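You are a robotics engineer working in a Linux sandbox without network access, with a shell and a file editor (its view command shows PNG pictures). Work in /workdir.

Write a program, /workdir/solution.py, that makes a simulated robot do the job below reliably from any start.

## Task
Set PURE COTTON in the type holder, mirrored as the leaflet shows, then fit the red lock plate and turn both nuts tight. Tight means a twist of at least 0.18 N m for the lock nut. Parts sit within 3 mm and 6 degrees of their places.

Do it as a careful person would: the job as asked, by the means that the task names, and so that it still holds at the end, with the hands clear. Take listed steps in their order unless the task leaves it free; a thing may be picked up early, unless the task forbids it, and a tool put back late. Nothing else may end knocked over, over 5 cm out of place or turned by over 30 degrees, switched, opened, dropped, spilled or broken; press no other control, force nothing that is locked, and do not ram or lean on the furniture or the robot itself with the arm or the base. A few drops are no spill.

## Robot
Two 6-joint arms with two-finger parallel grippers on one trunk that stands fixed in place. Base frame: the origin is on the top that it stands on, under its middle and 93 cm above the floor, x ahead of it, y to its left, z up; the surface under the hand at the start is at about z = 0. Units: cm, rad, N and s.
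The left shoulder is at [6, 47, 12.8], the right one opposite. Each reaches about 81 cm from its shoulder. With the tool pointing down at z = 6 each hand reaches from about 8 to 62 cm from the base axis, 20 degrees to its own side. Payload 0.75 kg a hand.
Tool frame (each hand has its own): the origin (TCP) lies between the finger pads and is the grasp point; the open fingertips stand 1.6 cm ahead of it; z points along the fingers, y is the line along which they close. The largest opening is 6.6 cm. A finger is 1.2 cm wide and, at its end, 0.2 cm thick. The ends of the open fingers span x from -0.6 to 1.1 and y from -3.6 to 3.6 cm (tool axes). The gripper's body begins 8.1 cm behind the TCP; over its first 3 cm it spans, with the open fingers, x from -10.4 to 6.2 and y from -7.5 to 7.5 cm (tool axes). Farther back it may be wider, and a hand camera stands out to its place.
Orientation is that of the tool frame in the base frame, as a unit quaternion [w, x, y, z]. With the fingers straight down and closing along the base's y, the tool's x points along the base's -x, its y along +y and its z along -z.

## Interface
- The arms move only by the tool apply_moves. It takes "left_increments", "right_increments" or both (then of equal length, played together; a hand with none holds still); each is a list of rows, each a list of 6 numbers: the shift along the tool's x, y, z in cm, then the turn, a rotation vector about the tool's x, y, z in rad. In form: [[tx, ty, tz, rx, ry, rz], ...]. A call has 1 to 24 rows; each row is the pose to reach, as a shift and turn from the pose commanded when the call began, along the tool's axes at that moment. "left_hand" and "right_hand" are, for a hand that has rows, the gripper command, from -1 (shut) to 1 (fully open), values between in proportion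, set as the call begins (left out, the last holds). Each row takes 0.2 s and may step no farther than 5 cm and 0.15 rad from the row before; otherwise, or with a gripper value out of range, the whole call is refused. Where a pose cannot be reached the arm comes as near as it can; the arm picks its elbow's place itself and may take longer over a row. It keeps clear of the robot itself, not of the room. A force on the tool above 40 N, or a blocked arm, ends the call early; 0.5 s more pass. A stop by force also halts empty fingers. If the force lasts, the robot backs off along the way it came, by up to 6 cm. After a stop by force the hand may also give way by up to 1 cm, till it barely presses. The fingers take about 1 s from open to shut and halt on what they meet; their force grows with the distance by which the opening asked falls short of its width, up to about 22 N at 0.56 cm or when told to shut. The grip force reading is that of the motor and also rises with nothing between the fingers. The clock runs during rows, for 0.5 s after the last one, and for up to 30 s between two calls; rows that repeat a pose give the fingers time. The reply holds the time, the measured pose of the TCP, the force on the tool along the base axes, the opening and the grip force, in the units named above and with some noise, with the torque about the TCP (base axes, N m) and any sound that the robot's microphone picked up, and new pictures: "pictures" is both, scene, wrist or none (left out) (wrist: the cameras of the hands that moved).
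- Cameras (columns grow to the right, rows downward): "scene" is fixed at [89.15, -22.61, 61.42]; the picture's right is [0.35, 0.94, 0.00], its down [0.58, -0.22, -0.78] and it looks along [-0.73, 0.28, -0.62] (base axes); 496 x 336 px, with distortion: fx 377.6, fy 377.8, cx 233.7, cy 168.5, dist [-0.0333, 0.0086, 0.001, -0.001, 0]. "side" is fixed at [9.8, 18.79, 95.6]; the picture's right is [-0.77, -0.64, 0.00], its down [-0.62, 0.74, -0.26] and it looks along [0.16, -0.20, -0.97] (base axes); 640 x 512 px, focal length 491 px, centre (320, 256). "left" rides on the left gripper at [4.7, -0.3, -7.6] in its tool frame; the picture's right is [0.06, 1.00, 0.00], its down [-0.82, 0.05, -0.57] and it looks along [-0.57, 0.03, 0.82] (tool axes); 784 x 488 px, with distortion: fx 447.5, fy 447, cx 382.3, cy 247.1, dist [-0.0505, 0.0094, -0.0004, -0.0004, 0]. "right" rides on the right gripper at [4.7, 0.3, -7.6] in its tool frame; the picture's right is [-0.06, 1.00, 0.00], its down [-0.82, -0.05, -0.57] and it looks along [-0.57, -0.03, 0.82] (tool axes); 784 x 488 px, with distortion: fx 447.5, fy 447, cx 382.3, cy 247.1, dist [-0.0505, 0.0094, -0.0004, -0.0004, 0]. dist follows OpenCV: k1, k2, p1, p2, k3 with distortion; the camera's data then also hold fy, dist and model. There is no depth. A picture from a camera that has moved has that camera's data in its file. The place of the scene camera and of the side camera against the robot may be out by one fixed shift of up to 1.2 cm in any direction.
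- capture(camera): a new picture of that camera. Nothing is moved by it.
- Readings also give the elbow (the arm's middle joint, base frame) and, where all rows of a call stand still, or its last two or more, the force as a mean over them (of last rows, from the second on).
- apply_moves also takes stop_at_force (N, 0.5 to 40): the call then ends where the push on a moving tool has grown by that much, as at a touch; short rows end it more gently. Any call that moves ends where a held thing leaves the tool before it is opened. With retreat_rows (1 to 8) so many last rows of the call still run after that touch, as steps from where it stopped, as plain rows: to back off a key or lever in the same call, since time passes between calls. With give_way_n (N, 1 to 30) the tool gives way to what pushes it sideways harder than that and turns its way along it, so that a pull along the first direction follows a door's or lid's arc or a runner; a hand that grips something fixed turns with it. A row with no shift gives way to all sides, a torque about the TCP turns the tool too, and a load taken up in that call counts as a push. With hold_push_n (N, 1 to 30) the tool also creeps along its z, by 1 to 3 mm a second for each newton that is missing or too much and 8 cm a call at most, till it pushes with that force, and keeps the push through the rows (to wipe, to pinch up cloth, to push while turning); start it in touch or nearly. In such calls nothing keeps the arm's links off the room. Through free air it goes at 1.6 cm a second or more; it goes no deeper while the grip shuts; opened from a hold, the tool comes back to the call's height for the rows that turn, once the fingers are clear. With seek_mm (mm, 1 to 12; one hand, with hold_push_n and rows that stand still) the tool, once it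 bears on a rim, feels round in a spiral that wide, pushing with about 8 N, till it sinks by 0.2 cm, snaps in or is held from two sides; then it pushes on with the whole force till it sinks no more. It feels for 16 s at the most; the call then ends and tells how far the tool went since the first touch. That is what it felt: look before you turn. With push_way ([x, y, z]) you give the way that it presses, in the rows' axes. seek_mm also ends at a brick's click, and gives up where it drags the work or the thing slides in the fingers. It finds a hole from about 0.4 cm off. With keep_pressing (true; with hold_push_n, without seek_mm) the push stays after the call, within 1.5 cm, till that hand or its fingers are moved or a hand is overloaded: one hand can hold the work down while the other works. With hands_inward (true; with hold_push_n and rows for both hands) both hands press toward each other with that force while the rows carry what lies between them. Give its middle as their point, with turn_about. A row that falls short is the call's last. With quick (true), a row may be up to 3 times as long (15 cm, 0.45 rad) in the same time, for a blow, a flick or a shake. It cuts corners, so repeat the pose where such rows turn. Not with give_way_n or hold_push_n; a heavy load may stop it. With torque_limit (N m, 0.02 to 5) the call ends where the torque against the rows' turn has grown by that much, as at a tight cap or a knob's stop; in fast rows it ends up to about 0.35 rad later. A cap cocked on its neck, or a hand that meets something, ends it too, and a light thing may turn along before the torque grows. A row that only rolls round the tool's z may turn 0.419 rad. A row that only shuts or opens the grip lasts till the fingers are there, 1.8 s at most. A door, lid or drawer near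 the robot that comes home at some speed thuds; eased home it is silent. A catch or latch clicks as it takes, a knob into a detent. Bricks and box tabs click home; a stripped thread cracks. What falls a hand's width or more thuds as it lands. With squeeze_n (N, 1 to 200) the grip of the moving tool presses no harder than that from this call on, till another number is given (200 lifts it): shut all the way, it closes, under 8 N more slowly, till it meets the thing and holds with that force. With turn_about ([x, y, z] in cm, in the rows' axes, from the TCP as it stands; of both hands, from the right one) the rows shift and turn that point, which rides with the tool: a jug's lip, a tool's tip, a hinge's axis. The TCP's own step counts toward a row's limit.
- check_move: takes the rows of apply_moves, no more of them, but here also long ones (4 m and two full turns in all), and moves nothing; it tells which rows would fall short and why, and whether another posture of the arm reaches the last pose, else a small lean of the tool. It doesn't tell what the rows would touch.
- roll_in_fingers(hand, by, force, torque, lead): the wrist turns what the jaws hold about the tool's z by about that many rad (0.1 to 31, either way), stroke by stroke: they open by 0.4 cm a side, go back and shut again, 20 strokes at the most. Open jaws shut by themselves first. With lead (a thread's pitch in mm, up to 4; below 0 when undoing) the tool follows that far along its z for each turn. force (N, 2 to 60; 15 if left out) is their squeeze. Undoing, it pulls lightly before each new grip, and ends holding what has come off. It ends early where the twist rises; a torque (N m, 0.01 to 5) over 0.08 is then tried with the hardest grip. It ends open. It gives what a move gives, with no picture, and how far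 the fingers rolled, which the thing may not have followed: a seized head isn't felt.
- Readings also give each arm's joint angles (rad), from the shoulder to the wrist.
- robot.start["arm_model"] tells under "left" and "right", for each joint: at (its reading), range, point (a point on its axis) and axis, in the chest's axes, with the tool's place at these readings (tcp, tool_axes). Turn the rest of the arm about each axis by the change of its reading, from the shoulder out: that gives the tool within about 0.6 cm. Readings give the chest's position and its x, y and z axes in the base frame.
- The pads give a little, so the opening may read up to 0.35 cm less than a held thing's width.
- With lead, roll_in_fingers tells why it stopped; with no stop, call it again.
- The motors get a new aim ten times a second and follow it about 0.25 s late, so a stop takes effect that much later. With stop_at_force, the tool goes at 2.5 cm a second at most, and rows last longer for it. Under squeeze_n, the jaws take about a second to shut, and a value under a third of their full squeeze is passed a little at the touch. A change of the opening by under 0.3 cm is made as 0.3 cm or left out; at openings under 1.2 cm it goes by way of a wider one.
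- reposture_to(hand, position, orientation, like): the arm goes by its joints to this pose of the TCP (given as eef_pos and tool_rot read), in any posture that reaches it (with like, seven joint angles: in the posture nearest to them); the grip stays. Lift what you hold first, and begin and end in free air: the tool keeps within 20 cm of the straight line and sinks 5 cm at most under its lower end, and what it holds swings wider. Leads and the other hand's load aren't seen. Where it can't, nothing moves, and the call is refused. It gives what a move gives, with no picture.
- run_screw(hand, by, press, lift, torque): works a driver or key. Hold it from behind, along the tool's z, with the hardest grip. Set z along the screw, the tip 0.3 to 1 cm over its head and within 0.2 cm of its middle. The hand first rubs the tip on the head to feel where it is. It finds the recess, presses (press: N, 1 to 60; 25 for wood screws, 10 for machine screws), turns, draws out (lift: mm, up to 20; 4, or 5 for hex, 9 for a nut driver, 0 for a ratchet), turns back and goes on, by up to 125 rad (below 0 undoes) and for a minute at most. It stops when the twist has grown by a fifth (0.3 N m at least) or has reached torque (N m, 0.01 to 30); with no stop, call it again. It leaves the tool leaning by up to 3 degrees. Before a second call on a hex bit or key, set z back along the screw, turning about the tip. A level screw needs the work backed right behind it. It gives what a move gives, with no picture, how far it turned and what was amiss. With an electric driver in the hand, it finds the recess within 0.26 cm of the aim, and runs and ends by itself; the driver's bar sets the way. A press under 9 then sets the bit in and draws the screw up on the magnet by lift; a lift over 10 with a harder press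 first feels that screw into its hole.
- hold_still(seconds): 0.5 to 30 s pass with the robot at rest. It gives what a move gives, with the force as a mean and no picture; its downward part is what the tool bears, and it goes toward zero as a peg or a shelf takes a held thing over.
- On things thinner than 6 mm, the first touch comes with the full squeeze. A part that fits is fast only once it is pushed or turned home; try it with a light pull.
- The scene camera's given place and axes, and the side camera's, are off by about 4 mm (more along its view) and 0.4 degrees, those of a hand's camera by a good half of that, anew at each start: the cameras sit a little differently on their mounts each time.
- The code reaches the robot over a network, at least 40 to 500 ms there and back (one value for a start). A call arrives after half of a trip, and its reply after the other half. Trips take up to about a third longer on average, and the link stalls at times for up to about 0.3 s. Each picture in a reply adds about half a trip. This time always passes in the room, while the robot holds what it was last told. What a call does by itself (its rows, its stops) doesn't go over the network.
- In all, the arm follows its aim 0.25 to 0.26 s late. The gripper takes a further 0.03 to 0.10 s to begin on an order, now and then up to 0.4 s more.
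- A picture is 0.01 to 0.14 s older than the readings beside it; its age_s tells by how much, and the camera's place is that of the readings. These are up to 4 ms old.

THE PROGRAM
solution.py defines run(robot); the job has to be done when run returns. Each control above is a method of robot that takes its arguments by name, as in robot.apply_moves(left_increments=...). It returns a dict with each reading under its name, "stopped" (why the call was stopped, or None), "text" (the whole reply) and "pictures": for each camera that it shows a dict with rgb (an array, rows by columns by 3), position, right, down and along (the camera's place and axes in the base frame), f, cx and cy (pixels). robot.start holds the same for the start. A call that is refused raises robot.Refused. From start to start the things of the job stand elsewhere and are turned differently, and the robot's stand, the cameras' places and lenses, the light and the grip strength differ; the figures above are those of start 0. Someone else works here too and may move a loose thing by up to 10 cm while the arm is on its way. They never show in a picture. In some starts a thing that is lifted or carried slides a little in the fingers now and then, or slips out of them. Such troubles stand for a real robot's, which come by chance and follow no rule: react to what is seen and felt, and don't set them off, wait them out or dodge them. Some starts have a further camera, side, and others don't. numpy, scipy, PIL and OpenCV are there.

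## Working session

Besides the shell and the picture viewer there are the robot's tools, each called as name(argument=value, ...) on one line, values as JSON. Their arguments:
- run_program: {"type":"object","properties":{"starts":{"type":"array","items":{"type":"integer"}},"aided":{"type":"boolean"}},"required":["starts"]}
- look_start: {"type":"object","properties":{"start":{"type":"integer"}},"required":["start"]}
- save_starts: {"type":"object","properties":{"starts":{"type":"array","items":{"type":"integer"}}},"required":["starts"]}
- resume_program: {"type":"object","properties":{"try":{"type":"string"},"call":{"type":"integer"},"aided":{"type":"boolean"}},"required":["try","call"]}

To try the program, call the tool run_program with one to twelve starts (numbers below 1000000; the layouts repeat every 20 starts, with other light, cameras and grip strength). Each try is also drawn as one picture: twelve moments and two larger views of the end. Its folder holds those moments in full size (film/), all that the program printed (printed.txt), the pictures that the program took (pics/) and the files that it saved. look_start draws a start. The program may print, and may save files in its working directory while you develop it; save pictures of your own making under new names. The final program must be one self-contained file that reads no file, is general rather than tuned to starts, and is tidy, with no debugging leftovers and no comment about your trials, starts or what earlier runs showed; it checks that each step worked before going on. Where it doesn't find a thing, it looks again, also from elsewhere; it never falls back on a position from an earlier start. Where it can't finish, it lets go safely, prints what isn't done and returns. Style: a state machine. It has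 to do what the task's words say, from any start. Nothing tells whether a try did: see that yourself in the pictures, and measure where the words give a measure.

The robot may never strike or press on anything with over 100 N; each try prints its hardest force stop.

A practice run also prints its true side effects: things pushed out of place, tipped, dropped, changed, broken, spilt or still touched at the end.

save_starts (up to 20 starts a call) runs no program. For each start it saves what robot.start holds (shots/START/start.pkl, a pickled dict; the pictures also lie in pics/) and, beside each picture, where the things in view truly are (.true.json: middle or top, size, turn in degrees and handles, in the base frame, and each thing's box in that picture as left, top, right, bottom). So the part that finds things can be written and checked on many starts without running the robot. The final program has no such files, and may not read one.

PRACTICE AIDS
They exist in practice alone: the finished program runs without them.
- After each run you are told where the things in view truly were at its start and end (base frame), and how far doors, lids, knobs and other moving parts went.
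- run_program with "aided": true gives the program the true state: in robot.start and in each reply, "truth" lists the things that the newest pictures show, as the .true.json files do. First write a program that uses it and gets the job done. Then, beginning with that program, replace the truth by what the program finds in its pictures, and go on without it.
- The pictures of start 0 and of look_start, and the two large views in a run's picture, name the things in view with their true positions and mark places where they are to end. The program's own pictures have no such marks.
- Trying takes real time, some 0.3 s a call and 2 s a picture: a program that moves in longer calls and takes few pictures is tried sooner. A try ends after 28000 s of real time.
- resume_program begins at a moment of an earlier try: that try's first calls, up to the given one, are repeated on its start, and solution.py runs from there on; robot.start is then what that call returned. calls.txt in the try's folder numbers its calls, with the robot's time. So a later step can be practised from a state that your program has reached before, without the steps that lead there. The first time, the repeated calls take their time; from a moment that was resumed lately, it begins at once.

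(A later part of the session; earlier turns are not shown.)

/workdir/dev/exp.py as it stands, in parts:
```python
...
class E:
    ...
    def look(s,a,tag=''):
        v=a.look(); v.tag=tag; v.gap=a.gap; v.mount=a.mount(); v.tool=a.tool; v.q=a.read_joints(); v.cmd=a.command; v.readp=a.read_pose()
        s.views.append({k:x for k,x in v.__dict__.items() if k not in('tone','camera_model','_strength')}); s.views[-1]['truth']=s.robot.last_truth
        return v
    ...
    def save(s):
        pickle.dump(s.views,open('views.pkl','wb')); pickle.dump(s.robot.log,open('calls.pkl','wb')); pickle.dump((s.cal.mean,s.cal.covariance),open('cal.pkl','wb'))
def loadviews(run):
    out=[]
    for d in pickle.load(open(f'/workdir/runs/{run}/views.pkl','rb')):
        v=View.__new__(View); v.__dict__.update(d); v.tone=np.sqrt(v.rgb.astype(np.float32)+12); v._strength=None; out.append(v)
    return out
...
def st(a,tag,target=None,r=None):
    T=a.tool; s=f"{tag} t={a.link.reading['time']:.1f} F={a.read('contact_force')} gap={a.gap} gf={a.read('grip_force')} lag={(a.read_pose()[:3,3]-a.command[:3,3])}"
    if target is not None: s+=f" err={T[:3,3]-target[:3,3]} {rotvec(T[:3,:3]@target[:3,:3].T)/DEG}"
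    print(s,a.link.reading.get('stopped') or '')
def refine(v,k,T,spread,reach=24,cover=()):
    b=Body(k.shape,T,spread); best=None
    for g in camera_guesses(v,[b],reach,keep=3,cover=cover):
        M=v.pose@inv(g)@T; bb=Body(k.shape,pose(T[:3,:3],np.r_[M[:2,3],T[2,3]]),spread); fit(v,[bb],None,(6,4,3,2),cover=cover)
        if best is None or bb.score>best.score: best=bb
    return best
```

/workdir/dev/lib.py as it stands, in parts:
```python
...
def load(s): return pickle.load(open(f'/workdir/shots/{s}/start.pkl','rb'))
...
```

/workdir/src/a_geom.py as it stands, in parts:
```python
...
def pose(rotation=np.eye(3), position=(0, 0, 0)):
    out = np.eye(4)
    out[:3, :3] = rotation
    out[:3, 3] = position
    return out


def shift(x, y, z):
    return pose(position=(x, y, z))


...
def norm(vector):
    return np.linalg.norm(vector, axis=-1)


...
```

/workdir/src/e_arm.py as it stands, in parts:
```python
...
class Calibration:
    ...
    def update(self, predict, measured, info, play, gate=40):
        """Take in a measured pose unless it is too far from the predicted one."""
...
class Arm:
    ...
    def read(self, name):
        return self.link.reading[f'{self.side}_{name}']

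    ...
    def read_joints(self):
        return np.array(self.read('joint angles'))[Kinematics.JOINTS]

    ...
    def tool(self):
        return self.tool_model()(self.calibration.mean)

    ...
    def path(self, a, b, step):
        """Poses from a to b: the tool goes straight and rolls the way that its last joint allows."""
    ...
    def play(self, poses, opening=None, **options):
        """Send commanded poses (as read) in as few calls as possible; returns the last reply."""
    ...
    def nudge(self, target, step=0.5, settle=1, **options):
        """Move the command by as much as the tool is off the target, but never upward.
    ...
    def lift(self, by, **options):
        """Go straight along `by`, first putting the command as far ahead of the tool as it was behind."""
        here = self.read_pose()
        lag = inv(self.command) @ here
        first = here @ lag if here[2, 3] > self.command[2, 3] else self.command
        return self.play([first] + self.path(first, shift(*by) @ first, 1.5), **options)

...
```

```bash
cd /workdir; cat dev/lib.py dev/exp.py solution.py
```

```text
import glob,pickle,sys,time
exec(''.join(open(f).read() for f in sorted(glob.glob('/workdir/src/*.py'))))
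np.set_printoptions(precision=2,suppress=True,linewidth=170)
def load(s): return pickle.load(open(f'/workdir/shots/{s}/start.pkl','rb'))
def views(run):
    L=pickle.load(open(f'/workdir/runs/{run}/log.pkl','rb'))
    for tag,c,r in L:
        for h,p in r.get('pictures',{}).items():
            v=View(p); v.tag=tag; v.cmd=c; v.r=r; v.h=h; yield v
def draw(v,cam,bodies,im=None,col=(0,0,255),sc=1):
    if im is None: im=cv2.resize(v.rgb[:,:,::-1],None,fx=sc,fy=sc,interpolation=cv2.INTER_CUBIC)
    for b in bodies:
        for p in visible_edges(v,cam,b,bodies)[1]:
            p=(p+.5)*sc-.5; cv2.circle(im,(int(p[0]*16),int(p[1]*16)),16,col,-1,cv2.LINE_AA,4)
    return im
def sheet(ims,cols,out='a',sc=1):
    ims=[cv2.resize(i,None,fx=sc,fy=sc,interpolation=cv2.INTER_AREA) for i in ims]
    H=max(i.shape[0] for i in ims);W=max(i.shape[1] for i in ims)
    ims=[cv2.copyMakeBorder(i,0,H-i.shape[0],0,W-i.shape[1],0) for i in ims]
    while len(ims)%cols: ims.append(ims[0]*0)
    cv2.imwrite(f'/workdir/view/{out}.png',np.vstack([np.hstack(ims[i:i+cols]) for i in range(0,len(ims),cols)]))
def label(im,t,at=(4,14)):
    im=np.ascontiguousarray(im); cv2.putText(im,str(t),at,0,.5,(0,255,255),1); return im
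import sys; sys.path.insert(0,'/workdir/dev')
from lib import *
DOWN=np.diag([-1.,1,-1])
def toolR(yaw=0,pitch=0): return rot(Z*yaw*DEG)@DOWN@rot(Y*pitch*DEG)
class Rec:
    """logs every call"""
    def __init__(s,robot): s._r=robot; s.log=[]; s.start=robot.start; s.Refused=robot.Refused; s.tag=''; s.truth={}; s.note(robot.start)
    def note(s,r):
        if r.get('truth'): s.last_truth=r['truth']
    def __getattr__(s,n):
        f=getattr(s._r,n)
        def g(**k):
            r=f(**k); s.note(r); s.log.append((s.tag,n,k,{a:b for a,b in r.items() if a!='pictures'})); return r
        return g
class E:
    def __init__(s,robot,cal=None):
        s.robot=Rec(robot); s.link=Link(s.robot); s.cal=Calibration(); s.views=[]
        if cal: s.cal.mean,s.cal.covariance=pickle.load(open(cal,'rb'))
        s.arms={h:Arm(h,s.link,s.cal) for h in('left','right')}
        s.things=robot.start.get('truth')
        if not cal:
            for h,a in s.arms.items(): print('mount',h,a.calibrate_mount(robot.start['pictures'][h]))
            t=s.find('holder')[0]; s.cal.put_holder(flat_pose(*t['centre'][:2],0,t['yaw']*DEG),1.)
    def find(s,n): return [t for t in s.things if n in t['name']]
    def look(s,a,tag=''):
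        v=a.look(); v.tag=tag; v.gap=a.gap; v.mount=a.mount(); v.tool=a.tool; v.q=a.read_joints(); v.cmd=a.command; v.readp=a.read_pose()
        s.views.append({k:x for k,x in v.__dict__.items() if k not in('tone','camera_model','_strength')}); s.views[-1]['truth']=s.robot.last_truth
        return v
    def see_holder(s,a,tag='cal',cover=(),v=None):
        v=v or s.look(a,tag); cal=s.cal
        predict=lambda m: inv(cal.holder(m))@v.camera_model(m)
        sp=cal.spread(predict); b=Body(HOLDER,cal.holder()); d=norm(v.pose[:3,3]-b.pose[:3,3])
        reach=int(np.clip(2.5*v.focal[0]*np.hypot(sp[:2].max()/d,sp[3:5].max()),9,66)); n=int(2.5*sp[5]/(1.5*DEG))
        best=(0,None,None)
        for g in camera_guesses(v,[b],reach,np.arange(-n,n+1)*1.5*DEG,4,cover):
            c,info=fit(v,[b],sp*2,(10,7,5,3,2,2) if reach>25 else (5,3,2,2),g,cover)
            if b.score>best[0]: best=(b.score,c,info)
        ok=best[0]>.6 and cal.update(predict,inv(b.pose)@best[1],best[2],cal.PLAY)
        print(tag,a.side,'reach',reach,n,'score %.2f'%best[0],ok,'miss',pose_to_twist(inv(v.pose)@best[1])*[1,1,1,57,57,57],'holder',cal.mean[24:]*[1,1,57.3])
        s.views[-1]['fitted']=best[1]; s.views[-1]['holder']=b.pose
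        return best
    def aim(s,a,p,R,dist,row=110):
        ray=a.mount()[:3,:3]@unit(np.array([0,(row-247)/447,1]))
        return pose(R,np.array(p)-R@(a.mount()[:3,3]+ray*dist))
    def park(s,a): a.move(pose(toolR(0),[24,30 if a.side=='left' else -30,20]))
    def calibrate(s,a):
        H=s.cal.holder()[:3,3]; base=np.degrees(np.arctan2(*(H-a.kinematics.shoulder)[1::-1]))
        for yaw,pitch,roll,d in((0,10,0,24),(-70,0,12,20),(-140,15,0,22),(-30,25,-15,19),(70,0,-12,19),(140,15,0,22)):
            R=toolR(base+yaw,pitch)@rot(X*roll*DEG); T=s.aim(a,H+Z,R,d)
            if not a.can_reach(T): print('skip',yaw); continue
            a.move(T); s.see_holder(a)
    def save(s):
        pickle.dump(s.views,open('views.pkl','wb')); pickle.dump(s.robot.log,open('calls.pkl','wb')); pickle.dump((s.cal.mean,s.cal.covariance),open('cal.pkl','wb'))
def loadviews(run):
    out=[]
    for d in pickle.load(open(f'/workdir/runs/{run}/views.pkl','rb')):
        v=View.__new__(View); v.__dict__.update(d); v.tone=np.sqrt(v.rgb.astype(np.float32)+12); v._strength=None; out.append(v)
    return out
def rect(v,T,xs,ys,axes=(0,1)):
    g=np.zeros((len(ys),len(xs),3)); g[...,axes[0]]=xs[None]; g[...,axes[1]]=ys[:,None]
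    return v.sample(v.rgb,v.project(apply(T,g)))
def truth(s):
    import json
    return json.load(open(f'/workdir/shots/{s%20}/pics/000_scene.true.json'))['things']
def crop(v,c,r,sc): 
    c=np.round(c).astype(int); im=cv2.copyMakeBorder(v.rgb[:,:,::-1],r,r,r,r,0)[c[1]:c[1]+2*r,c[0]:c[0]+2*r]
    return cv2.resize(im,None,fx=sc,fy=sc,interpolation=cv2.INTER_CUBIC)
def kind(n): return TYPES['diamond'] if 'diamond' in n else TYPES[n[7].upper()] if 'type' in n else PLATE if 'plate' in n else NUT
def grip_pose(flip,pitch,h): return shift(0,0,h+.53*abs(np.sin(pitch*DEG)))@pose(toolR(180*flip,pitch))@shift(*-TIP)
def st(a,tag,target=None,r=None):
    T=a.tool; s=f"{tag} t={a.link.reading['time']:.1f} F={a.read('contact_force')} gap={a.gap} gf={a.read('grip_force')} lag={(a.read_pose()[:3,3]-a.command[:3,3])}"
    if target is not None: s+=f" err={T[:3,3]-target[:3,3]} {rotvec(T[:3,:3]@target[:3,:3].T)/DEG}"
    print(s,a.link.reading.get('stopped') or '')
def refine(v,k,T,spread,reach=24,cover=()):
    b=Body(k.shape,T,spread); best=None
    for g in camera_guesses(v,[b],reach,keep=3,cover=cover):
        M=v.pose@inv(g)@T; bb=Body(k.shape,pose(T[:3,:3],np.r_[M[:2,3],T[2,3]]),spread); fit(v,[bb],None,(6,4,3,2),cover=cover)
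        if best is None or bb.score>best.score: best=bb
    return best
import sys; sys.path.insert(0,'/workdir/dev')
from exp import *
def run(robot):
    e=E(robot); L,a=e.arms['left'],e.arms['right']; cal=e.cal
    try:
        e.park(L); e.calibrate(a); fitted=[]
        def pick(k,P,G,op):
            a.move(shift(0,0,5)@a.tool,shift(0,0,8)@P@G,shift(0,0,3.)@P@G,opening=op); st(a,'over',shift(0,0,3)@P@G)
            b=refine(e.look(a,'over'),k,P,np.array([.5,.5,.15,.005,.005,.05])); print(b.score,b.pose[:3,3]-P[:3,3]); P=b.pose
            for z in(.5,0,0): a.nudge(shift(0,0,z)@P@G,step=1); st(a,'at',P@G)
            a.play([a.command]*5,opening=0); st(a,'shut',P@G)
            held=inv(a.tool)@P; held[1,3]=0
            a.lift(Z*5); st(a,'up')
            v=e.look(a,'held'); b=Body(k.shape,inv(a.mount())@held,np.array([.3,.1,.3,.03,.1,.03]),True); fit(v,[b],None,(14,8,4,2,2))
            print('held',b.score,pose_to_twist(inv(held)@a.mount()@b.pose)*[1,1,1,57,57,57],b.error,(a.mount()@b.pose)[:3,3]); e.views[-1]['held']=b.pose
            return b
        def see(b,S,tag):
            v=e.look(a,tag); b.spread=np.array([.1,.1,.1,.02,.02,.01]); fit(v,[b],None,(6,3,2)); e.views[-1]['held']=b.pose
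            cal.loosen_holder(.05)
            sc,cam,_=e.see_holder(a,tag,[b]+[Body(kk.shape,cal.holder()@SS) for kk,SS in fitted],v)
            H=v.pose@inv(cam)@e.views[-1]['holder']
            rel=inv(S)@inv(H)@v.pose@b.pose; print('   rel',pose_to_twist(rel)*[1,1,1,57,57,57],'%.2f'%b.score)
            return H
        def rel(H,b,S): r=inv(H@S)@a.tool@a.mount()@b.pose; return pose_to_twist(r)*[1,1,1,57,57,57]
        def servo(H,b,S,z):
            for i in range(4):
                a.nudge(H@S@shift(0,0,z)@inv(a.mount()@b.pose)); r=rel(H,b,S); st(a,f'servo {r}')
                if norm(r[:2])<.035 and r[2]<z+.1: break
        t=e.find('plate')[0]; P=flat_pose(*t['centre'][:2],MAT_TOP,t['yaw']*DEG)@shift(.15,0,0); S=shift(STUD_X-PLATE_HOLE_X,0,FLOOR)
        GG=lambda f,p: pose(rot(Z*np.pi/2))@grip_pose(f,p,.3)
        _,f,p=min((abs(p),f,p) for f in(0,1) for p in(0,-10,10,-20,20,30,-30) if a.can_reach(np.array([M@shift(0,0,z)@GG(f,p) for M in(P,cal.holder()@S) for z in(0,6)])).all())
        print(f,p); b=pick(PLATE,P,GG(f,p),6.4)
        T=cal.holder()@S@shift(0,0,4)@inv(a.mount()@b.pose); a.move(shift(0,0,2.5)@T,T)
        H=see(b,S,'above'); servo(H,b,S,2.6); H=see(b,S,'near'); servo(H,b,S,2.5)
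        for z in(2.3,2.0,1.7,1.2,.8):
            a.nudge(H@S@shift(0,0,z)@inv(a.mount()@b.pose)); st(a,f'down {z} {rel(H,b,S)}')
            if rel(H,b,S)[2]>z+.45: print('BLOCKED'); break
        see(b,S,'down')
        a.play([a.command]*3,opening=5.8); st(a,'open'); a.lift(Z*5); e.look(a,'after'); fitted.append((PLATE,S))
        t=min(e.find('nut'),key=lambda t:t['centre'][1]); S=shift(STUD_X,-STUD_Y,FLOOR+.9)
        base=np.arctan2(*(cal.holder()[:3,3]-a.kinematics.shoulder)[1::-1])
        P=flat_pose(*t['centre'][:2],MAT_TOP,base); G=pose(toolR(0),[0,0,.45+1.62]); S=S@pose(rot(Z*(base-yaw_of(cal.holder()))))
        b=pick(NUT,P,G,4.2)
        T=cal.holder()@S@shift(0,0,3)@inv(a.mount()@b.pose); a.move(shift(0,0,2.5)@T,T)
        H=see(b,S,'above'); servo(H,b,S,1.7); H=see(b,S,'near'); servo(H,b,S,1.6)
        for z in(1.4,1.2,1.0,.8,.6,.4,.2):
            a.nudge(H@S@shift(0,0,z)@inv(a.mount()@b.pose)); st(a,f'down {z} {rel(H,b,S)}')
            if rel(H,b,S)[2]>z+.25: print('CONTACT'); break
        see(b,S,'down')
        for by in(3.1,6.3,12.6,31,31,31):
            r=e.link.call('roll_in_fingers',hand='right',by=by,force=15,torque=.25,lead=1.0); a.command=a.read_pose()
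            print([l for l in r['text'].split('\n') if not l.startswith(('left','chest'))],[k for k in r if not k.startswith(('left','right'))]); st(a,f'roll {rel(H,b,S)}'); e.look(a,'roll')
            print([t for t in e.robot.last_truth if 'nut' in t['name'] or 'holder' in t['name']])
            if r['stopped']: break
        a.play([a.command]*3,opening=4); a.lift(Z*5); e.look(a,'end')
    finally: e.save()
```

```bash
cd /workdir; tail -7 runs/007_start13/printed.txt; cat runs/007_start13/calls.txt | tail -20 | cut -c1-200; ls runs/007_start13 runs/007_start13/film; cat shots/13/pics/000_scene.true.json | head -c 3500
```

```text
   rel [ 0.11 -0.04  1.16 -1.46 -0.99 -0.44] 0.76
['time: 152.8', 'right_eef_pos: [31.05, -8.74, 4.64]', 'right_tool_rot: [0.026, 0.853, 0.521, -0.017]', 'right_contact_force: [0.9, -0.5, 2.0]', 'right_mean force: [0.28, -0.24, 2.46]', 'right_wrist_torque: [0.2, -0.12, -0.02]', 'right_finger_gap: 6.6', 'right_grip_force: 0.0', 'right_joint angles: [1.005, 0.485, 0.0, 1.496, -0.033, 1.213, 3.061]', 'right_elbow: [16.3, -30.72, 36.61]', 'fingers rolled: 2.845', 'strokes: 5'] ['stopped', 'text', 'time', 'chest position', 'chest axes', 'fingers rolled', 'strokes', 'truth', 'pictures']
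roll [ -0.06  -0.35  -0.38  10.67  -1.89 176.99] t=152.8 F=[0.9, -0.5, 2.0] gap=6.6 gf=0.0 lag=[0. 0. 0.] 
[{'name': 'type holder', 'centre': [25.7, -2.6, 2.7], 'size': [17.8, 9.2, 3.1], 'yaw': -32.0, 'tilt': 0, 'foot_top_z': [1.1, 4.2]}, {'name': 'lock nut', 'centre': [30.4, -8.7, 4.2], 'size': [2.5, 2.5, 1.3], 'yaw': 12.0, 'tilt': 0, 'foot_top_z': [3.6, 4.9]}, {'name': 'lock nut', 'centre': [41.6, 11.9, 1.8], 'size': [2.5, 2.5, 1.3], 'yaw': 146.0, 'tilt': 0, 'foot_top_z': [1.1, 2.4]}]
['time: 186.2', 'right_eef_pos: [30.53, -8.69, 4.79]', 'right_tool_rot: [0.028, 0.766, 0.642, -0.026]', 'right_contact_force: [2.6, 5.4, 1.9]', 'right_wrist_torque: [-0.31, 0.12, 0.03]', 'right_finger_gap: 2.38', 'right_grip_force: 13.6', 'right_joint angles: [1.018, 0.485, 0.0, 1.492, -0.04, 1.229, 2.779]', 'right_elbow: [16.1, -30.6, 36.58]', 'fingers rolled: 0.052', 'strokes: 3', 'stopped: the arm has no room for the strokes'] ['stopped', 'text', 'time', 'chest position', 'chest axes', 'fingers rolled', 'strokes', 'truth', 'pictures']
roll [  -0.25    0.08   -0.22  -10.86    1.63 -163.42] t=186.2 F=[2.6, 5.4, 1.9] gap=2.38 gf=13.6 lag=[0. 0. 0.] the arm has no room for the strokes
[{'name': 'type holder', 'centre': [25.8, -2.6, 2.7], 'size': [17.8, 9.2, 3.1], 'yaw': -31.0, 'tilt': 0, 'foot_top_z': [1.1, 4.2]}, {'name': 'lock nut', 'centre': [30.5, -8.7, 4.2], 'size': [2.5, 2.5, 1.3], 'yaw': 10.0, 'tilt': 0, 'foot_top_z': [3.6, 4.9]}, {'name': 'lock nut', 'centre': [41.6, 11.9, 1.8], 'size': [2.5, 2.5, 1.3], 'yaw': 146.0, 'tilt': 0, 'foot_top_z': [1.1, 2.4]}]
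54 71.5 s apply_moves
55 72.4 s apply_moves
56 73.4 s apply_moves
57 73.4 s capture
58 74.5 s apply_moves
59 75.5 s apply_moves
60 76.5 s apply_moves
61 77.4 s apply_moves
62 78.4 s apply_moves
63 79.4 s apply_moves
64 80.3 s apply_moves
65 81.3 s apply_moves
66 81.3 s capture
67 152.8 s roll_in_fingers
68 152.8 s capture
69 186.2 s roll_in_fingers
70 186.3 s capture
71 187.7 s apply_moves
72 189.3 s apply_moves
73 189.4 s capture
runs/007_start13:
cal.pkl
calls.pkl
calls.txt
film
film.png
pics
printed.txt
solution.py
views.pkl

runs/007_start13/film:
00_0s.png
01_8s.png
02_21s.png
03_29s.png
04_41s.png
05_46s.png
06_57s.png
07_62s.png
08_74s.png
09_80s.png
10_186s.png
11_189s.png
{"time_s": 0.0, "things": [{"name": "type holder", "centre": [25.7, -2.6, 2.7], "size": [17.8, 9.2, 3.1], "yaw": -32.0, "tilt": 0, "foot_top_z": [1.1, 4.2], "box": [211, 155, 260, 216]}, {"name": "diamond type", "centre": [17.9, 11.5, 2.3], "size": [2.1, 2.2, 2.3], "yaw": 39.0, "tilt": 0, "foot_top_z": [1.1, 3.4], "box": [269, 144, 279, 156]}, {"name": "letter e type", "centre": [22.3, -15.6, 2.3], "size": [1.6, 2.2, 2.3], "yaw": 88.0, "tilt": 0, "foot_top_z": [1.1, 3.4], "box": [183, 179, 191, 191]}, {"name": "letter r type", "centre": [20.5, -22.5, 2.3], "size": [1.8, 2.2, 2.3], "yaw": -12.0, "tilt": 0, "foot_top_z": [1.1, 3.4], "box": [156, 182, 166, 192]}, {"name": "letter u type", "centre": [31.9, -15.6, 2.3], "size": [2.0, 2.2, 2.3], "yaw": 150.0, "tilt": 0, "foot_top_z": [1.1, 3.4], "box": [190, 209, 201, 222]}, {"name": "letter p type", "centre": [43.4, -3.7, 2.3], "size": [1.7, 2.2, 2.3], "yaw": -55.0, "tilt": 0, "foot_top_z": [1.1, 3.4], "box": [249, 236, 261, 249]}, {"name": "diamond type", "centre": [31.5, -29.9, 1.1], "size": [2.1, 2.2, 2.3], "yaw": 13.0, "tilt": 90, "foot_top_z":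 [0.0, 2.2], "box": [135, 224, 148, 238]}, {"name": "letter n type", "centre": [48.6, -10.4, 2.3], "size": [1.9, 2.2, 2.3], "yaw": -151.0, "tilt": 0, "foot_top_z": [1.1, 3.4], "box": [229, 262, 241, 278]}, {"name": "letter o type", "centre": [48.3, 11.1, 2.3], "size": [2.0, 2.2, 2.3], "yaw": -2.0, "tilt": 0, "foot_top_z": [1.1, 3.4], "box": [313, 235, 326, 249]}, {"name": "letter t type", "centre": [19.6, -26.5, 2.3], "size": [1.7, 2.2, 2.3], "yaw": 159.0, "tilt": 0, "foot_top_z": [1.1, 3.4], "box": [141, 182, 151, 193]}, {"name": "letter t type", "centre": [27.0, 18.1, 2.3], "size": [1.7, 2.2, 2.3], "yaw": -154.0, "tilt": 0, "foot_top_z": [1.1, 3.4], "box": [302, 162, 313, 174]}, {"name": "letter o type", "centre": [43.9, -24.9, 2.3], "size": [2.0, 2.2, 2.3], "yaw": -114.0, "tilt": 0, "foot_top_z": [1.1, 3.4], "box": [163, 263, 176, 276]}, {"name": "letter c type", "centre": [37.2, 10.5, 2.3], "size": [1.8, 2.2, 2.3], "yaw": 103.0, "tilt": 0, "foot_top_z": [1.1, 3.4], "box": [292, 199, 304, 212]}, {"name": "lock plate", "centre": [42.0, 2.5, 1.6], "size": [5.2, 9.0, 0.9], "yaw": -90.0, "tilt": 0, "foot_top_z": [1.1, 2.0], "box": [260, 213, 292, 251]}, {"name": "lock nut", "centre": [45.6, -20.0, 1.8], "size": [2.5, 2.5, 1.3], "yaw": 175.0, "tilt": 0, "foot_top_z": [1.1, 2.4], "box": [186, 265, 198, 277]}, {"name": "lock nut", "centre": [41.6, 11.9, 1.8], "size": [2.5, 2.5, 1.3], "yaw": 146.0, "tilt": 0, "foot_top_z": [1.1, 2.4], "box": [305, 214, 315, 224]}]}
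```

View /workdir/start0/pics/000_side.png

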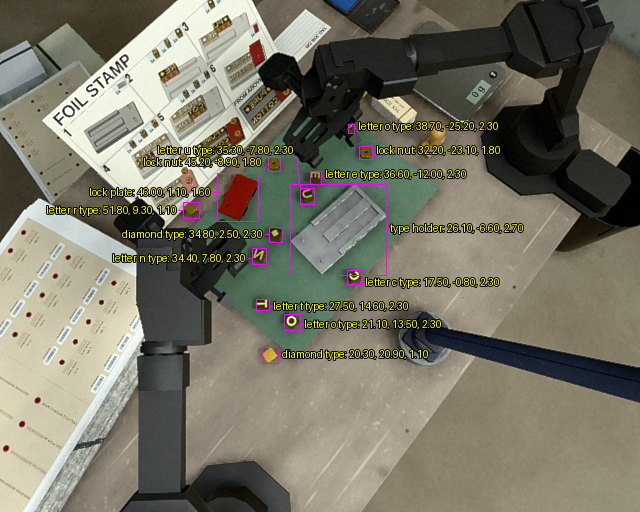

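```bash
cd /workdir; cat > solution.py <<'EOF'
import sys; sys.path.insert(0,'/workdir/dev')
from exp import *
def run(robot):
    print([k for k in robot.start])
    r=robot.hold_still(seconds=.5); st0=load(13); r=dict(r); r['arm_model']=st0['arm_model']; robot.start.update(r)
    e=E(robot,'/workdir/runs/007_start13/cal.pkl'); L,a=e.arms['left'],e.arms['right']; cal=e.cal
    def tr(tag):
        e.look(a,tag); print('   ',[(t['name'][:6],t['centre'],t['yaw'],t['tilt'],t['foot_top_z']) for t in e.robot.last_truth if 'nut' in t['name'] or 'holder' in t['name'] or 'plate' in t['name']])
    def roll(to,rate=.4,dz=0,**k):
        by=to-a.read_joints()[5]; n=int(np.ceil(abs(by)/rate))
        return a.play([a.command@pose(rot(Z*by*i/n),Z*dz*i/n) for i in list(range(1,n+1))+[n]],**k)
    def s2(tag): st(a,tag); print('     q',a.read_joints(),'tq',a.read('wrist_torque'),'pos',a.tool[:3,3],[l for l in e.link.reading['text'].split('\n') if not l.startswith(('left','chest','right','time'))])
    try:
        s2('start'); tr('start')
        a.play([a.command]*3,opening=3.4)
        for i in range(10):
            roll(-2.6); s2('back')
            a.play([a.command]*2,opening=0); s2('shut')
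            r=roll(2.6,rate=.27,torque_limit=.22); s2('fwd'); tr('fwd')
            a.play([a.command]*2,opening=3.4); s2('open')
            if r['stopped']: break
        a.lift(Z*5); tr('end')
    finally: e.save()
EOF
```

```text
(no output)
```

resume_program(try="007_start13", call=68, aided=true)

```text
start 13: the program ran to its end; ended at 277 s after 65 calls; force stops 0; side effects: none; picture: runs/008_start13/film.png
truly, at the start (base frame, cm): type holder middle [25.7, -2.6, 2.7], turned -32.0 degrees; diamond type middle [17.9, 11.5, 2.3], turned 39.0 degrees; letter e type middle [22.3, -15.6, 2.3], turned 88.0 degrees; letter r type middle [20.5, -22.5, 2.3], turned -12.0 degrees; letter u type middle [31.9, -15.6, 2.3], turned 150.0 degrees; letter p type middle [43.4, -3.7, 2.3], turned -55.0 degrees; diamond type middle [31.5, -29.9, 1.1], turned 13.0 degrees; letter n type middle [48.6, -10.4, 2.3], turned -151.0 degrees; letter o type middle [48.3, 11.1, 2.3], turned -2.0 degrees; letter t type middle [19.6, -26.5, 2.3], turned 159.0 degrees; letter t type middle [27.0, 18.1, 2.3], turned -154.0 degrees; letter o type middle [43.9, -24.9, 2.3], turned -114.0 degrees; letter c type middle [37.2, 10.5, 2.3], turned 103.0 degrees; lock plate middle [42.0, 2.5, 1.6], turned -90.0 degrees; lock nut middle [45.6, -20.0, 1.8], turned 175.0 degrees; lock nut middle [41.6, 11.9, 1.8], turned 146.0 degrees
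truly, at the end (base frame, cm): type holder middle [22.5, -2.1, 2.7], turned -43.0 degrees; diamond type middle [17.9, 11.5, 2.3], turned 39.0 degrees; letter e type middle [22.3, -15.6, 2.3], turned 88.0 degrees; letter r type middle [20.5, -22.5, 2.3], turned -12.0 degrees; letter u type middle [31.9, -15.6, 2.3], turned 151.0 degrees; letter p type middle [43.4, -3.7, 2.3], turned -55.0 degrees; diamond type middle [31.5, -29.9, 1.1], turned 13.0 degrees; letter n type middle [48.6, -10.4, 2.3], turned -150.0 degrees; letter o type middle [48.3, 11.1, 2.3], turned -2.0 degrees; letter t type middle [19.6, -26.5, 2.3], turned 159.0 degrees; letter t type middle [27.0, 18.1, 2.3], turned -154.0 degrees; letter o type middle [43.9, -24.9, 2.3], turned -114.0 degrees; letter c type middle [37.2, 10.5, 2.3], turned 103.0 degrees; lock plate middle [26.9, -6.3, 2.6], turned -43.0 degrees; lock nut middle [25.8, -9.1, 4.2], turned -30.0 degrees; lock nut middle [41.6, 11.9, 1.8], turned 146.0 degrees
lag=[-0.25  0.   -0.36] 
     q [ 1.01  0.49  1.5  -0.04  1.21  2.59] tq [-0.26, 0.14, 0.0] pos [30.44 -8.6   4.44] []
    [('type h', [22.6, -2.1, 2.7], -42.0, 0, [1.1, 4.2]), ('lock p', [27.0, -6.3, 2.6], -42.0, 0, [2.1, 3.0]), ('lock n', [26.0, -9.0, 4.2], -29.0, 0, [3.6, 4.9]), ('lock n', [41.6, 11.9, 1.8], 146.0, 0, [1.1, 2.4])]
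open t=251.5 F=[0.8, -0.9, 0.2] gap=3.4 gf=0.0 lag=[-0.14 -0.06 -0.34] 
     q [ 1.01  0.49  1.5  -0.04  1.21  2.6 ] tq [0.09, 0.02, 0.02] pos [30.55 -8.66  4.46] []
back t=254.9 F=[-1.8, -5.4, -1.1] gap=3.4 gf=0.1 lag=[-0.17 -0.01 -0.35] 
     q [ 1.01  0.49  1.5  -0.04  1.21 -2.59] tq [0.29, -0.14, -0.04] pos [30.52 -8.61  4.45] []
shut t=256.2 F=[-1.1, -1.6, 0.5] gap=0.0 gf=17.9 lag=[-0.22  0.02 -0.35] 
     q [ 1.01  0.49  1.5  -0.04  1.21 -2.6 ] tq [0.11, -0.16, 0.02] pos [30.47 -8.58  4.45] []
fwd t=261.5 F=[2.2, 3.8, 1.5] gap=0.0 gf=18.2 lag=[-0.29  0.01 -0.37] 
     q [ 1.01  0.49  1.5  -0.04  1.21  2.6 ] tq [-0.21, 0.15, -0.02] pos [30.4  -8.59  4.43] []
    [('type h', [22.5, -2.1, 2.7], -43.0, 0, [1.1, 4.2]), ('lock p', [27.0, -6.3, 2.6], -43.0, 0, [2.1, 3.0]), ('lock n', [25.9, -9.1, 4.2], -30.0, 0, [3.6, 4.9]), ('lock n', [41.6, 11.9, 1.8], 146.0, 0, [1.1, 2.4])]
open t=263.4 F=[-1.2, -3.3, -1.2] gap=3.37 gf=0.1 lag=[-0.18 -0.06 -0.37] 
     q [ 1.01  0.49  1.5  -0.04  1.21  2.6 ] tq [0.27, -0.14, 0.03] pos [30.51 -8.66  4.43] []
back t=266.8 F=[2.2, -0.2, -0.2] gap=3.4 gf=0.1 lag=[-0.25 -0.01 -0.38] 
     q [ 1.01  0.49  1.5  -0.04  1.21 -2.59] tq [-0.1, 0.11, -0.08] pos [30.44 -8.61  4.42] []
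shut t=268.3 F=[-2.6, -3.3, -0.1] gap=0.0 gf=18.6 lag=[-0.29  0.02 -0.38] 
     q [ 1.01  0.49  1.5  -0.04  1.21 -2.6 ] tq [0.2, -0.15, 0.03] pos [30.4  -8.58  4.42] []
fwd t=273.7 F=[1.7, 2.3, 0.1] gap=0.0 gf=17.8 lag=[-0.33  0.04 -0.4 ] 
     q [ 1.01  0.49  1.5  -0.04  1.21  2.61] tq [0.18, -0.02, 0.03] pos [30.36 -8.56  4.4 ] []
    [('type h', [22.5, -2.1, 2.7], -43.0, 0, [1.1, 4.2]), ('lock p', [26.9, -6.3, 2.6], -43.0, 0, [2.1, 3.0]), ('lock n', [25.8, -9.1, 4.2], -30.0, 0, [3.6, 4.9]), ('lock n', [41.6, 11.9, 1.8], 146.0, 0, [1.1, 2.4])]
open t=275.4 F=[-0.4, -2.7, -0.2] gap=3.37 gf=0.0 lag=[-0.18 -0.05 -0.38] 
     q [ 1.01  0.49  1.5  -0.04  1.21  2.61] tq [0.15, -0.1, 0.0] pos [30.51 -8.65  4.42] []
    [('type h', [22.5, -2.1, 2.7], -43.0, 0, [1.1, 4.2]), ('lock p', [26.9, -6.3, 2.6], -43.0, 0, [2.1, 3.0]), ('lock n', [25.8, -9.1, 4.2], -30.0, 0, [3.6, 4.9]), ('lock n', [41.6, 11.9, 1.8], 146.0, 0, [1.1, 2.4])]
```

```bash
cd /workdir; head -40 runs/008_start13/printed.txt | cut -c1-330
```

```text
['stopped', 'text', 'time', 'left_eef_pos', 'left_tool_rot', 'left_contact_force', 'left_wrist_torque', 'left_finger_gap', 'left_grip_force', 'left_joint angles', 'left_elbow', 'right_eef_pos', 'right_tool_rot', 'right_contact_force', 'right_wrist_torque', 'right_finger_gap', 'right_grip_force', 'right_joint angles', 'right_elbo
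start t=153.9 F=[0.7, 0.2, 3.3] gap=6.57 gf=0.0 lag=[0. 0. 0.] 
     q [ 1.    0.48  1.5  -0.03  1.21  3.06] tq [0.17, -0.01, -0.01] pos [30.69 -8.6   4.8 ] []
    [('type h', [25.7, -2.6, 2.7], -32.0, 0, [1.1, 4.2]), ('lock p', [30.9, -5.8, 2.6], -32.0, 0, [2.1, 3.0]), ('lock n', [30.4, -8.7, 4.2], 12.0, 0, [3.6, 4.9]), ('lock n', [41.6, 11.9, 1.8], 146.0, 0, [1.1, 2.4])]
back t=159.4 F=[-2.4, -7.4, 0.4] gap=3.33 gf=0.1 lag=[-0.02 -0.01 -0.04] 
     q [ 1.01  0.49  1.5  -0.05  1.21 -2.58] tq [0.22, -0.24, -0.02] pos [30.67 -8.61  4.76] []
shut t=161.1 F=[-2.3, -5.1, -0.2] gap=0.0 gf=16.8 lag=[-0.18  0.08 -0.05] 
     q [ 1.01  0.49  1.5  -0.04  1.21 -2.58] tq [0.26, -0.23, 0.04] pos [30.51 -8.52  4.75] []
fwd t=166.4 F=[-2.9, -4.3, 1.3] gap=0.0 gf=16.6 lag=[-0.3   0.07 -0.11] 
     q [ 1.01  0.49  1.5  -0.04  1.22  2.59] tq [-0.03, 0.0, 0.02] pos [30.39 -8.53  4.69] []
    [('type h', [23.1, -1.9, 2.7], -39.0, 0, [1.1, 4.2]), ('lock p', [27.8, -5.8, 2.6], -39.0, 0, [2.1, 3.0]), ('lock n', [26.9, -8.6, 4.2], -13.0, 0, [3.6, 4.9]), ('lock n', [41.6, 11.9, 1.8], 146.0, 0, [1.1, 2.4])]
open t=168.6 F=[3.3, -0.4, 0.9] gap=3.37 gf=0.0 lag=[ 0.11 -0.19 -0.12] 
     q [ 1.01  0.49  1.5  -0.05  1.22  2.59] tq [-0.21, 0.11, 0.02] pos [30.8  -8.79  4.68] []
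back t=172.0 F=[-0.6, -2.1, 1.8] gap=3.37 gf=0.0 lag=[-0.07 -0.02 -0.13] 
     q [ 1.01  0.49  1.5  -0.04  1.21 -2.59] tq [-0.04, 0.01, -0.03] pos [30.62 -8.62  4.67] []
shut t=173.5 F=[2.0, 0.8, 2.1] gap=0.0 gf=18.0 lag=[-0.17  0.01 -0.16] 
     q [ 1.01  0.49  1.5  -0.04  1.21 -2.6 ] tq [-0.27, 0.08, -0.01] pos [30.52 -8.59  4.64] []
fwd t=178.8 F=[1.4, 0.8, 2.1] gap=0.0 gf=17.8 lag=[-0.27  0.05 -0.24] 
     q [ 1.01  0.49  1.5  -0.04  1.21  2.6 ] tq [0.01, 0.05, -0.01] pos [30.42 -8.55  4.56] []
    [('type h', [22.9, -2.0, 2.7], -40.0, 0, [1.1, 4.2]), ('lock p', [27.6, -6.0, 2.6], -40.0, 0, [2.1, 3.0]), ('lock n', [26.6, -8.8, 4.2], -26.0, 0, [3.6, 4.9]), ('lock n', [41.6, 11.9, 1.8], 146.0, 0, [1.1, 2.4])]
open t=180.5 F=[3.1, 1.2, 1.4] gap=3.37 gf=0.0 lag=[ 0.03 -0.14 -0.25] 
     q [ 1.01  0.49  1.5  -0.04  1.21  2.6 ] tq [-0.09, -0.03, 0.05] pos [30.72 -8.74  4.55] []
back t=183.9 F=[1.4, -0.7, -0.7] gap=3.37 gf=0.0 lag=[-0.14 -0.05 -0.26] 
     q [ 1.01  0.49  1.5  -0.04  1.21 -2.6 ] tq [0.08, -0.09, -0.02] pos [30.55 -8.65  4.54] []
shut t=185.2 F=[-1.2, -2.9, 0.0] gap=0.0 gf=18.2 lag=[-0.2  -0.01 -0.26] 
     q [ 1.01  0.49  1.5  -0.04  1.21 -2.6 ] tq [0.22, -0.21, 0.03] pos [30.49 -8.61  4.54] []
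fwd t=190.5 F=[1.7, 1.5, 2.3] gap=0.0 gf=18.8 lag=[-0.26  0.01 -0.29] 
     q [ 1.01  0.49  1.5  -0.04  1.21  2.6 ] tq [-0.15, 0.17, -0.02] pos [30.43 -8.59  4.51] []
    [('type h', [22.8, -2.0, 2.7], -41.0, 0, [1.1, 4.2]), ('lock p', [27.4, -6.0, 2.6], -41.0, 0, [2.1, 3.0]), ('lock n', [26.5, -8.8, 4.2], -28.0, 0, [3.6, 4.9]), ('lock n', [41.6, 11.9, 1.8], 146.0, 0, [1.1, 2.4])]
open t=192.0 F=[1.4, -1.5, 0.8] gap=3.37 gf=0.0 lag=[-0.05 -0.16 -0.3 ] 
     q [ 1.01  0.49  1.5  -0.05  1.21  2.6 ] tq [0.04, -0.01, -0.01] pos [30.64 -8.76  4.49] []
back t=195.7 F=[0.9, -1.4, -0.2] gap=3.37 gf=0.1 lag=[-0.16  0.   -0.26] 
     q [ 1.01  0.49  1.5  -0.04  1.21 -2.59] tq [0.26, -0.14, -0.07] pos [30.53 -8.6   4.54] []
shut t=197.0 F=[2.1, 3.6, 0.6] gap=0.0 gf=18.8 lag=[-0.22  0.03 -0.25] 
     q [ 1.01  0.49  1.5  -0.04  1.21 -2.6 ] tq [0.02, -0.13, -0.03] pos [30.47 -8.57  4.55] []
fwd t=202.4 F=[1.0, 1.2, 0.8] gap=0.0 gf=18.4 lag=[-0.32  0.01 -0.34] 
     q [ 1.01  0.49  1.5  -0.04  1.21  2.6 ] tq [0.03, 0.02, 0.0] pos [30.37 -8.59  4.46] []
    [('type h', [22.7, -2.1, 2.7], -41.0, 0, [1.1, 4.2]), ('lock p', [27.3, -6.1, 2.6], -41.0, 0, [2.1, 3.0]), ('lock n', [26.3, -8.9, 4.2], -28.0, 0, [3.6, 4.9]), ('lock n', [41.6, 11.9, 1.8], 146.0, 0, [1.1, 2.4])]
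open t=204.1 F=[2.8, 0.6, 1.2] gap=3.37 gf=0.0 lag=[-0.12 -0.12 -0.33] 
     q [ 1.01  0.49  1.5  -0.04  1.21  2.6 ] tq [-0.05, -0.01, 0.01] pos [30.57 -8.72  4.47] []
```

View /workdir/runs/008_start13/film.png

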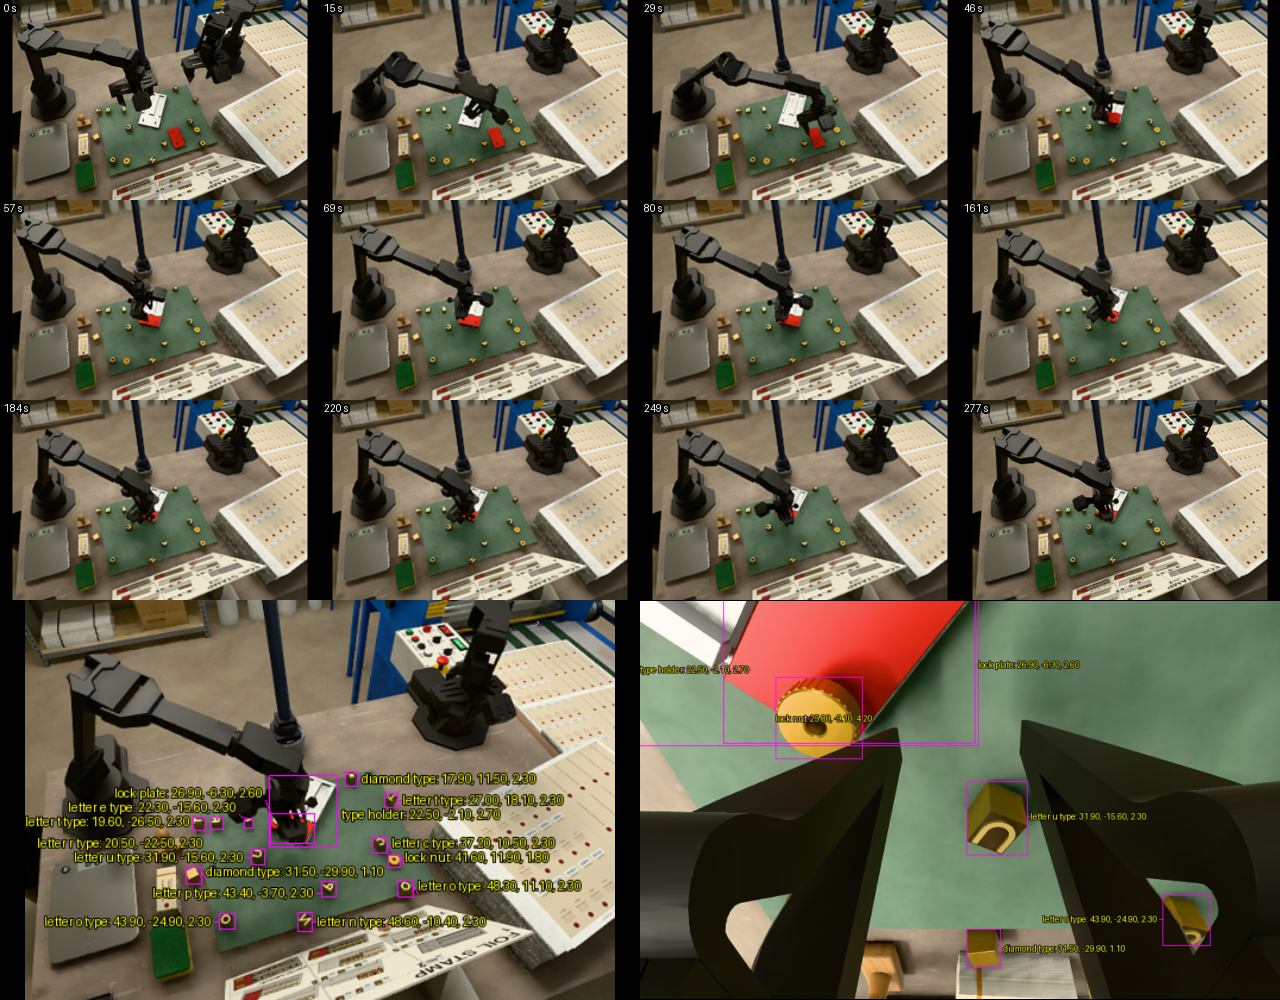

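```bash
cd /workdir
cat > solution.py <<'EOF'
import sys; sys.path.insert(0,'/workdir/dev')
from exp import *
def run(robot):
    st0=load(13); robot.start['arm_model']=st0['arm_model']
    e=E(robot,'/workdir/runs/007_start13/cal.pkl'); L,a=e.arms['left'],e.arms['right']; cal=e.cal
    vs=loadviews('007_start13'); v=[v for v in vs if v.tag=='down'][-1]; a.command=v.cmd; N=v.pose@v.held
    def tr(tag):
        v=e.look(a,tag); print('   ',[(t['name'][:6],t['centre'],t['yaw'],t['tilt'],t['foot_top_z']) for t in e.robot.last_truth if ('nut' in t['name'] and t['centre'][2]>2) or 'holder' in t['name']]); return v
    def roll(to,rate=.4,dz=0,**k):
        by=to-a.read_joints()[5]; n=int(np.ceil(abs(by)/rate))
        return a.play([a.command@pose(rot(Z*by*i/n),Z*dz*i/n) for i in list(range(1,n+1))+[n]],**k)
    def s2(tag): st(a,tag); print('     q',a.read_joints(),'tq',a.read('wrist_torque'),'pos',a.tool[:3,3],[l for l in e.link.reading['text'].split('\n') if not l.startswith(('left','chest','right','time'))])
    def nut(v,N):
        b=refine(v,NUT,pose(position=N[:3,3]),np.array([.5,.5,.3,.005,.005,.001])); print('    nut',b.score,b.pose[:3,3],'in tool',(inv(a.tool)@b.pose)[:3,3]); return b.pose
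    try:
        s2('start'); tr('start')
        for i in range(9):
            r=roll(2.6,rate=.27,dz=.08,torque_limit=.22); s2('fwd'); tr('fwd')
            a.play([a.command]*2,opening=4.8); s2('open')
            if r['stopped']: break
            N=nut(tr('open'),N)
            roll(-2.6); s2('back'); N=nut(tr('back'),N)
            for j in range(3):
                T=a.tool; off=(inv(T)@N)[:3,3]*[1,1,0]
                if norm(off)<.08: break
                a.nudge(T@shift(*off))
            print('    off',(inv(a.tool)@N)[:3,3])
            a.play([a.command]*3,opening=0); s2('shut')
            if a.gap<2: break
        a.play([a.command]*2,opening=4.8); a.lift(Z*5); tr('end')
    finally: e.save()
EOF
```

```text
(no output)
```

resume_program(try="007_start13", call=66, aided=true)

```text
start 13: the program ran to its end; ended at 200 s after 83 calls; force stops 0; side effects: none; picture: runs/009_start13/film.png
truly, at the start (base frame, cm): type holder middle [25.7, -2.6, 2.7], turned -32.0 degrees; diamond type middle [17.9, 11.5, 2.3], turned 39.0 degrees; letter e type middle [22.3, -15.6, 2.3], turned 88.0 degrees; letter r type middle [20.5, -22.5, 2.3], turned -12.0 degrees; letter u type middle [31.9, -15.6, 2.3], turned 150.0 degrees; letter p type middle [43.4, -3.7, 2.3], turned -55.0 degrees; diamond type middle [31.5, -29.9, 1.1], turned 13.0 degrees; letter n type middle [48.6, -10.4, 2.3], turned -151.0 degrees; letter o type middle [48.3, 11.1, 2.3], turned -2.0 degrees; letter t type middle [19.6, -26.5, 2.3], turned 159.0 degrees; letter t type middle [27.0, 18.1, 2.3], turned -154.0 degrees; letter o type middle [43.9, -24.9, 2.3], turned -114.0 degrees; letter c type middle [37.2, 10.5, 2.3], turned 103.0 degrees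; lock plate middle [42.0, 2.5, 1.6], turned -90.0 degrees; lock nut middle [45.6, -20.0, 1.8], turned 175.0 degrees; lock nut middle [41.6, 11.9, 1.8], turned 146.0 degrees
truly, at the end (base frame, cm): type holder middle [25.5, -1.6, 2.7], turned -29.0 degrees; diamond type middle [17.9, 11.5, 2.3], turned 39.0 degrees; letter e type middle [22.3, -15.6, 2.3], turned 88.0 degrees; letter r type middle [20.5, -22.5, 2.3], turned -12.0 degrees; letter u type middle [31.9, -15.6, 2.3], turned 150.0 degrees; letter p type middle [43.4, -3.7, 2.3], turned -55.0 degrees; diamond type middle [31.5, -29.9, 1.1], turned 13.0 degrees; letter n type middle [48.6, -10.4, 2.3], turned -151.0 degrees; letter o type middle [48.3, 11.1, 2.3], turned -2.0 degrees; letter t type middle [19.6, -26.5, 2.3], turned 159.0 degrees; letter t type middle [27.0, 18.1, 2.3], turned -154.0 degrees; letter o type middle [43.9, -24.9, 2.3], turned -114.0 degrees; letter c type middle [37.2, 10.5, 2.3], turned 103.0 degrees; lock plate middle [30.7, -4.6, 2.5], turned -29.0 degrees; lock nut middle [30.3, -7.5, 3.6], turned 15.0 degrees; lock nut middle [41.6, 11.9, 1.8], turned 146.0 degrees
01 -0.01  1.84]
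back t=176.1 F=[-1.0, -0.2, -1.2] gap=4.82 gf=0.1 lag=[ 0.02  0.02 -0.17] 
     q [ 1.03  0.45  1.55 -0.05  1.19 -2.59] tq [0.22, -0.1, -0.04] pos [29.52 -8.84  4.9 ] []
    [('type h', [25.6, -2.8, 2.7], -34.0, 0, [1.1, 4.2]), ('lock n', [30.0, -9.2, 3.7], 18.0, 0, [3.1, 4.4])]
    nut 0.8113639365432207 [29.62 -8.98  3.06] in tool [0.06 0.11 1.84]
    off [0.03 0.04 1.86]
shut t=179.7 F=[1.1, 2.9, 0.2] gap=2.38 gf=23.1 lag=[-0.05  0.06 -0.18] 
     q [ 1.03  0.45  1.55 -0.05  1.19 -2.61] tq [-0.15, -0.01, -0.02] pos [29.66 -8.92  4.89] []
fwd t=185.1 F=[-1.9, -2.3, 0.6] gap=2.34 gf=23.5 lag=[-0.04 -0.01 -0.1 ] 
     q [ 1.03  0.45  1.55 -0.05  1.19  2.6 ] tq [0.01, 0.11, 0.06] pos [29.67 -8.98  4.89] []
    [('type h', [25.6, -2.9, 2.7], -34.0, 0, [1.1, 4.2]), ('lock n', [30.0, -9.2, 3.7], 78.0, 0, [3.0, 4.3])]
open t=186.6 F=[1.5, 1.4, 0.5] gap=4.85 gf=0.0 lag=[-0.01  0.01 -0.1 ] 
     q [ 1.03  0.45  1.55 -0.05  1.19  2.61] tq [-0.23, 0.19, 0.0] pos [29.7  -8.97  4.89] []
    [('type h', [25.6, -2.9, 2.7], -34.0, 0, [1.1, 4.2]), ('lock n', [30.0, -9.2, 3.7], 78.0, 0, [3.0, 4.3])]
    nut 0.746741505847812 [29.66 -8.93  3.23] in tool [ 0.12 -0.03  1.66]
back t=190.3 F=[1.1, 2.1, -0.3] gap=4.85 gf=0.0 lag=[-0.02  0.01 -0.1 ] 
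     q [ 1.03  0.45  1.55 -0.05  1.19 -2.6 ] tq [0.04, 0.02, -0.01] pos [29.69 -8.97  4.89] []
    [('type h', [25.6, -2.9, 2.7], -34.0, 0, [1.1, 4.2]), ('lock n', [30.0, -9.2, 3.7], 78.0, 0, [3.0, 4.3])]
    nut 0.7091300220162639 [29.66 -9.03  3.14] in tool [-0.01 -0.02  1.75]
    off [-0.01 -0.02  1.75]
shut t=192.0 F=[6.2, 7.1, 2.6] gap=2.34 gf=23.1 lag=[-0.01  0.05 -0.1 ] 
     q [ 1.03  0.45  1.55 -0.05  1.18 -2.6 ] tq [-0.16, 0.27, -0.05] pos [29.7  -8.93  4.89] []
fwd t=195.5 F=[-0.7, -2.9, -1.1] gap=0.0 gf=18.0 lag=[0. 0. 0.] stopped in row 9 (right hand): the held thing left the tool; the commanded pose is now the measured one
     q [ 1.02  0.45  1.55 -0.06  1.19 -0.35] tq [0.26, -0.08, -0.03] pos [29.9  -9.13  4.87] ['stopped in row 9 (right hand): the held thing left the tool; the commanded pose is now the measured one']
    [('type h', [25.5, -1.6, 2.7], -29.0, 0, [1.1, 4.2]), ('lock n', [30.3, -7.5, 3.6], 15.0, 0, [3.0, 4.3])]
open t=197.3 F=[-3.3, -4.3, -2.4] gap=4.79 gf=0.0 lag=[-0.02  0.01 -0.01] 
     q [ 1.02  0.45  1.55 -0.06  1.19 -0.36] tq [0.26, -0.24, 0.01] pos [29.88 -9.11  4.87] []
    [('type h', [25.5, -1.6, 2.7], -29.0, 0, [1.1, 4.2]), ('lock n', [30.3, -7.5, 3.6], 15.0, 0, [3.0, 4.3])]
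```

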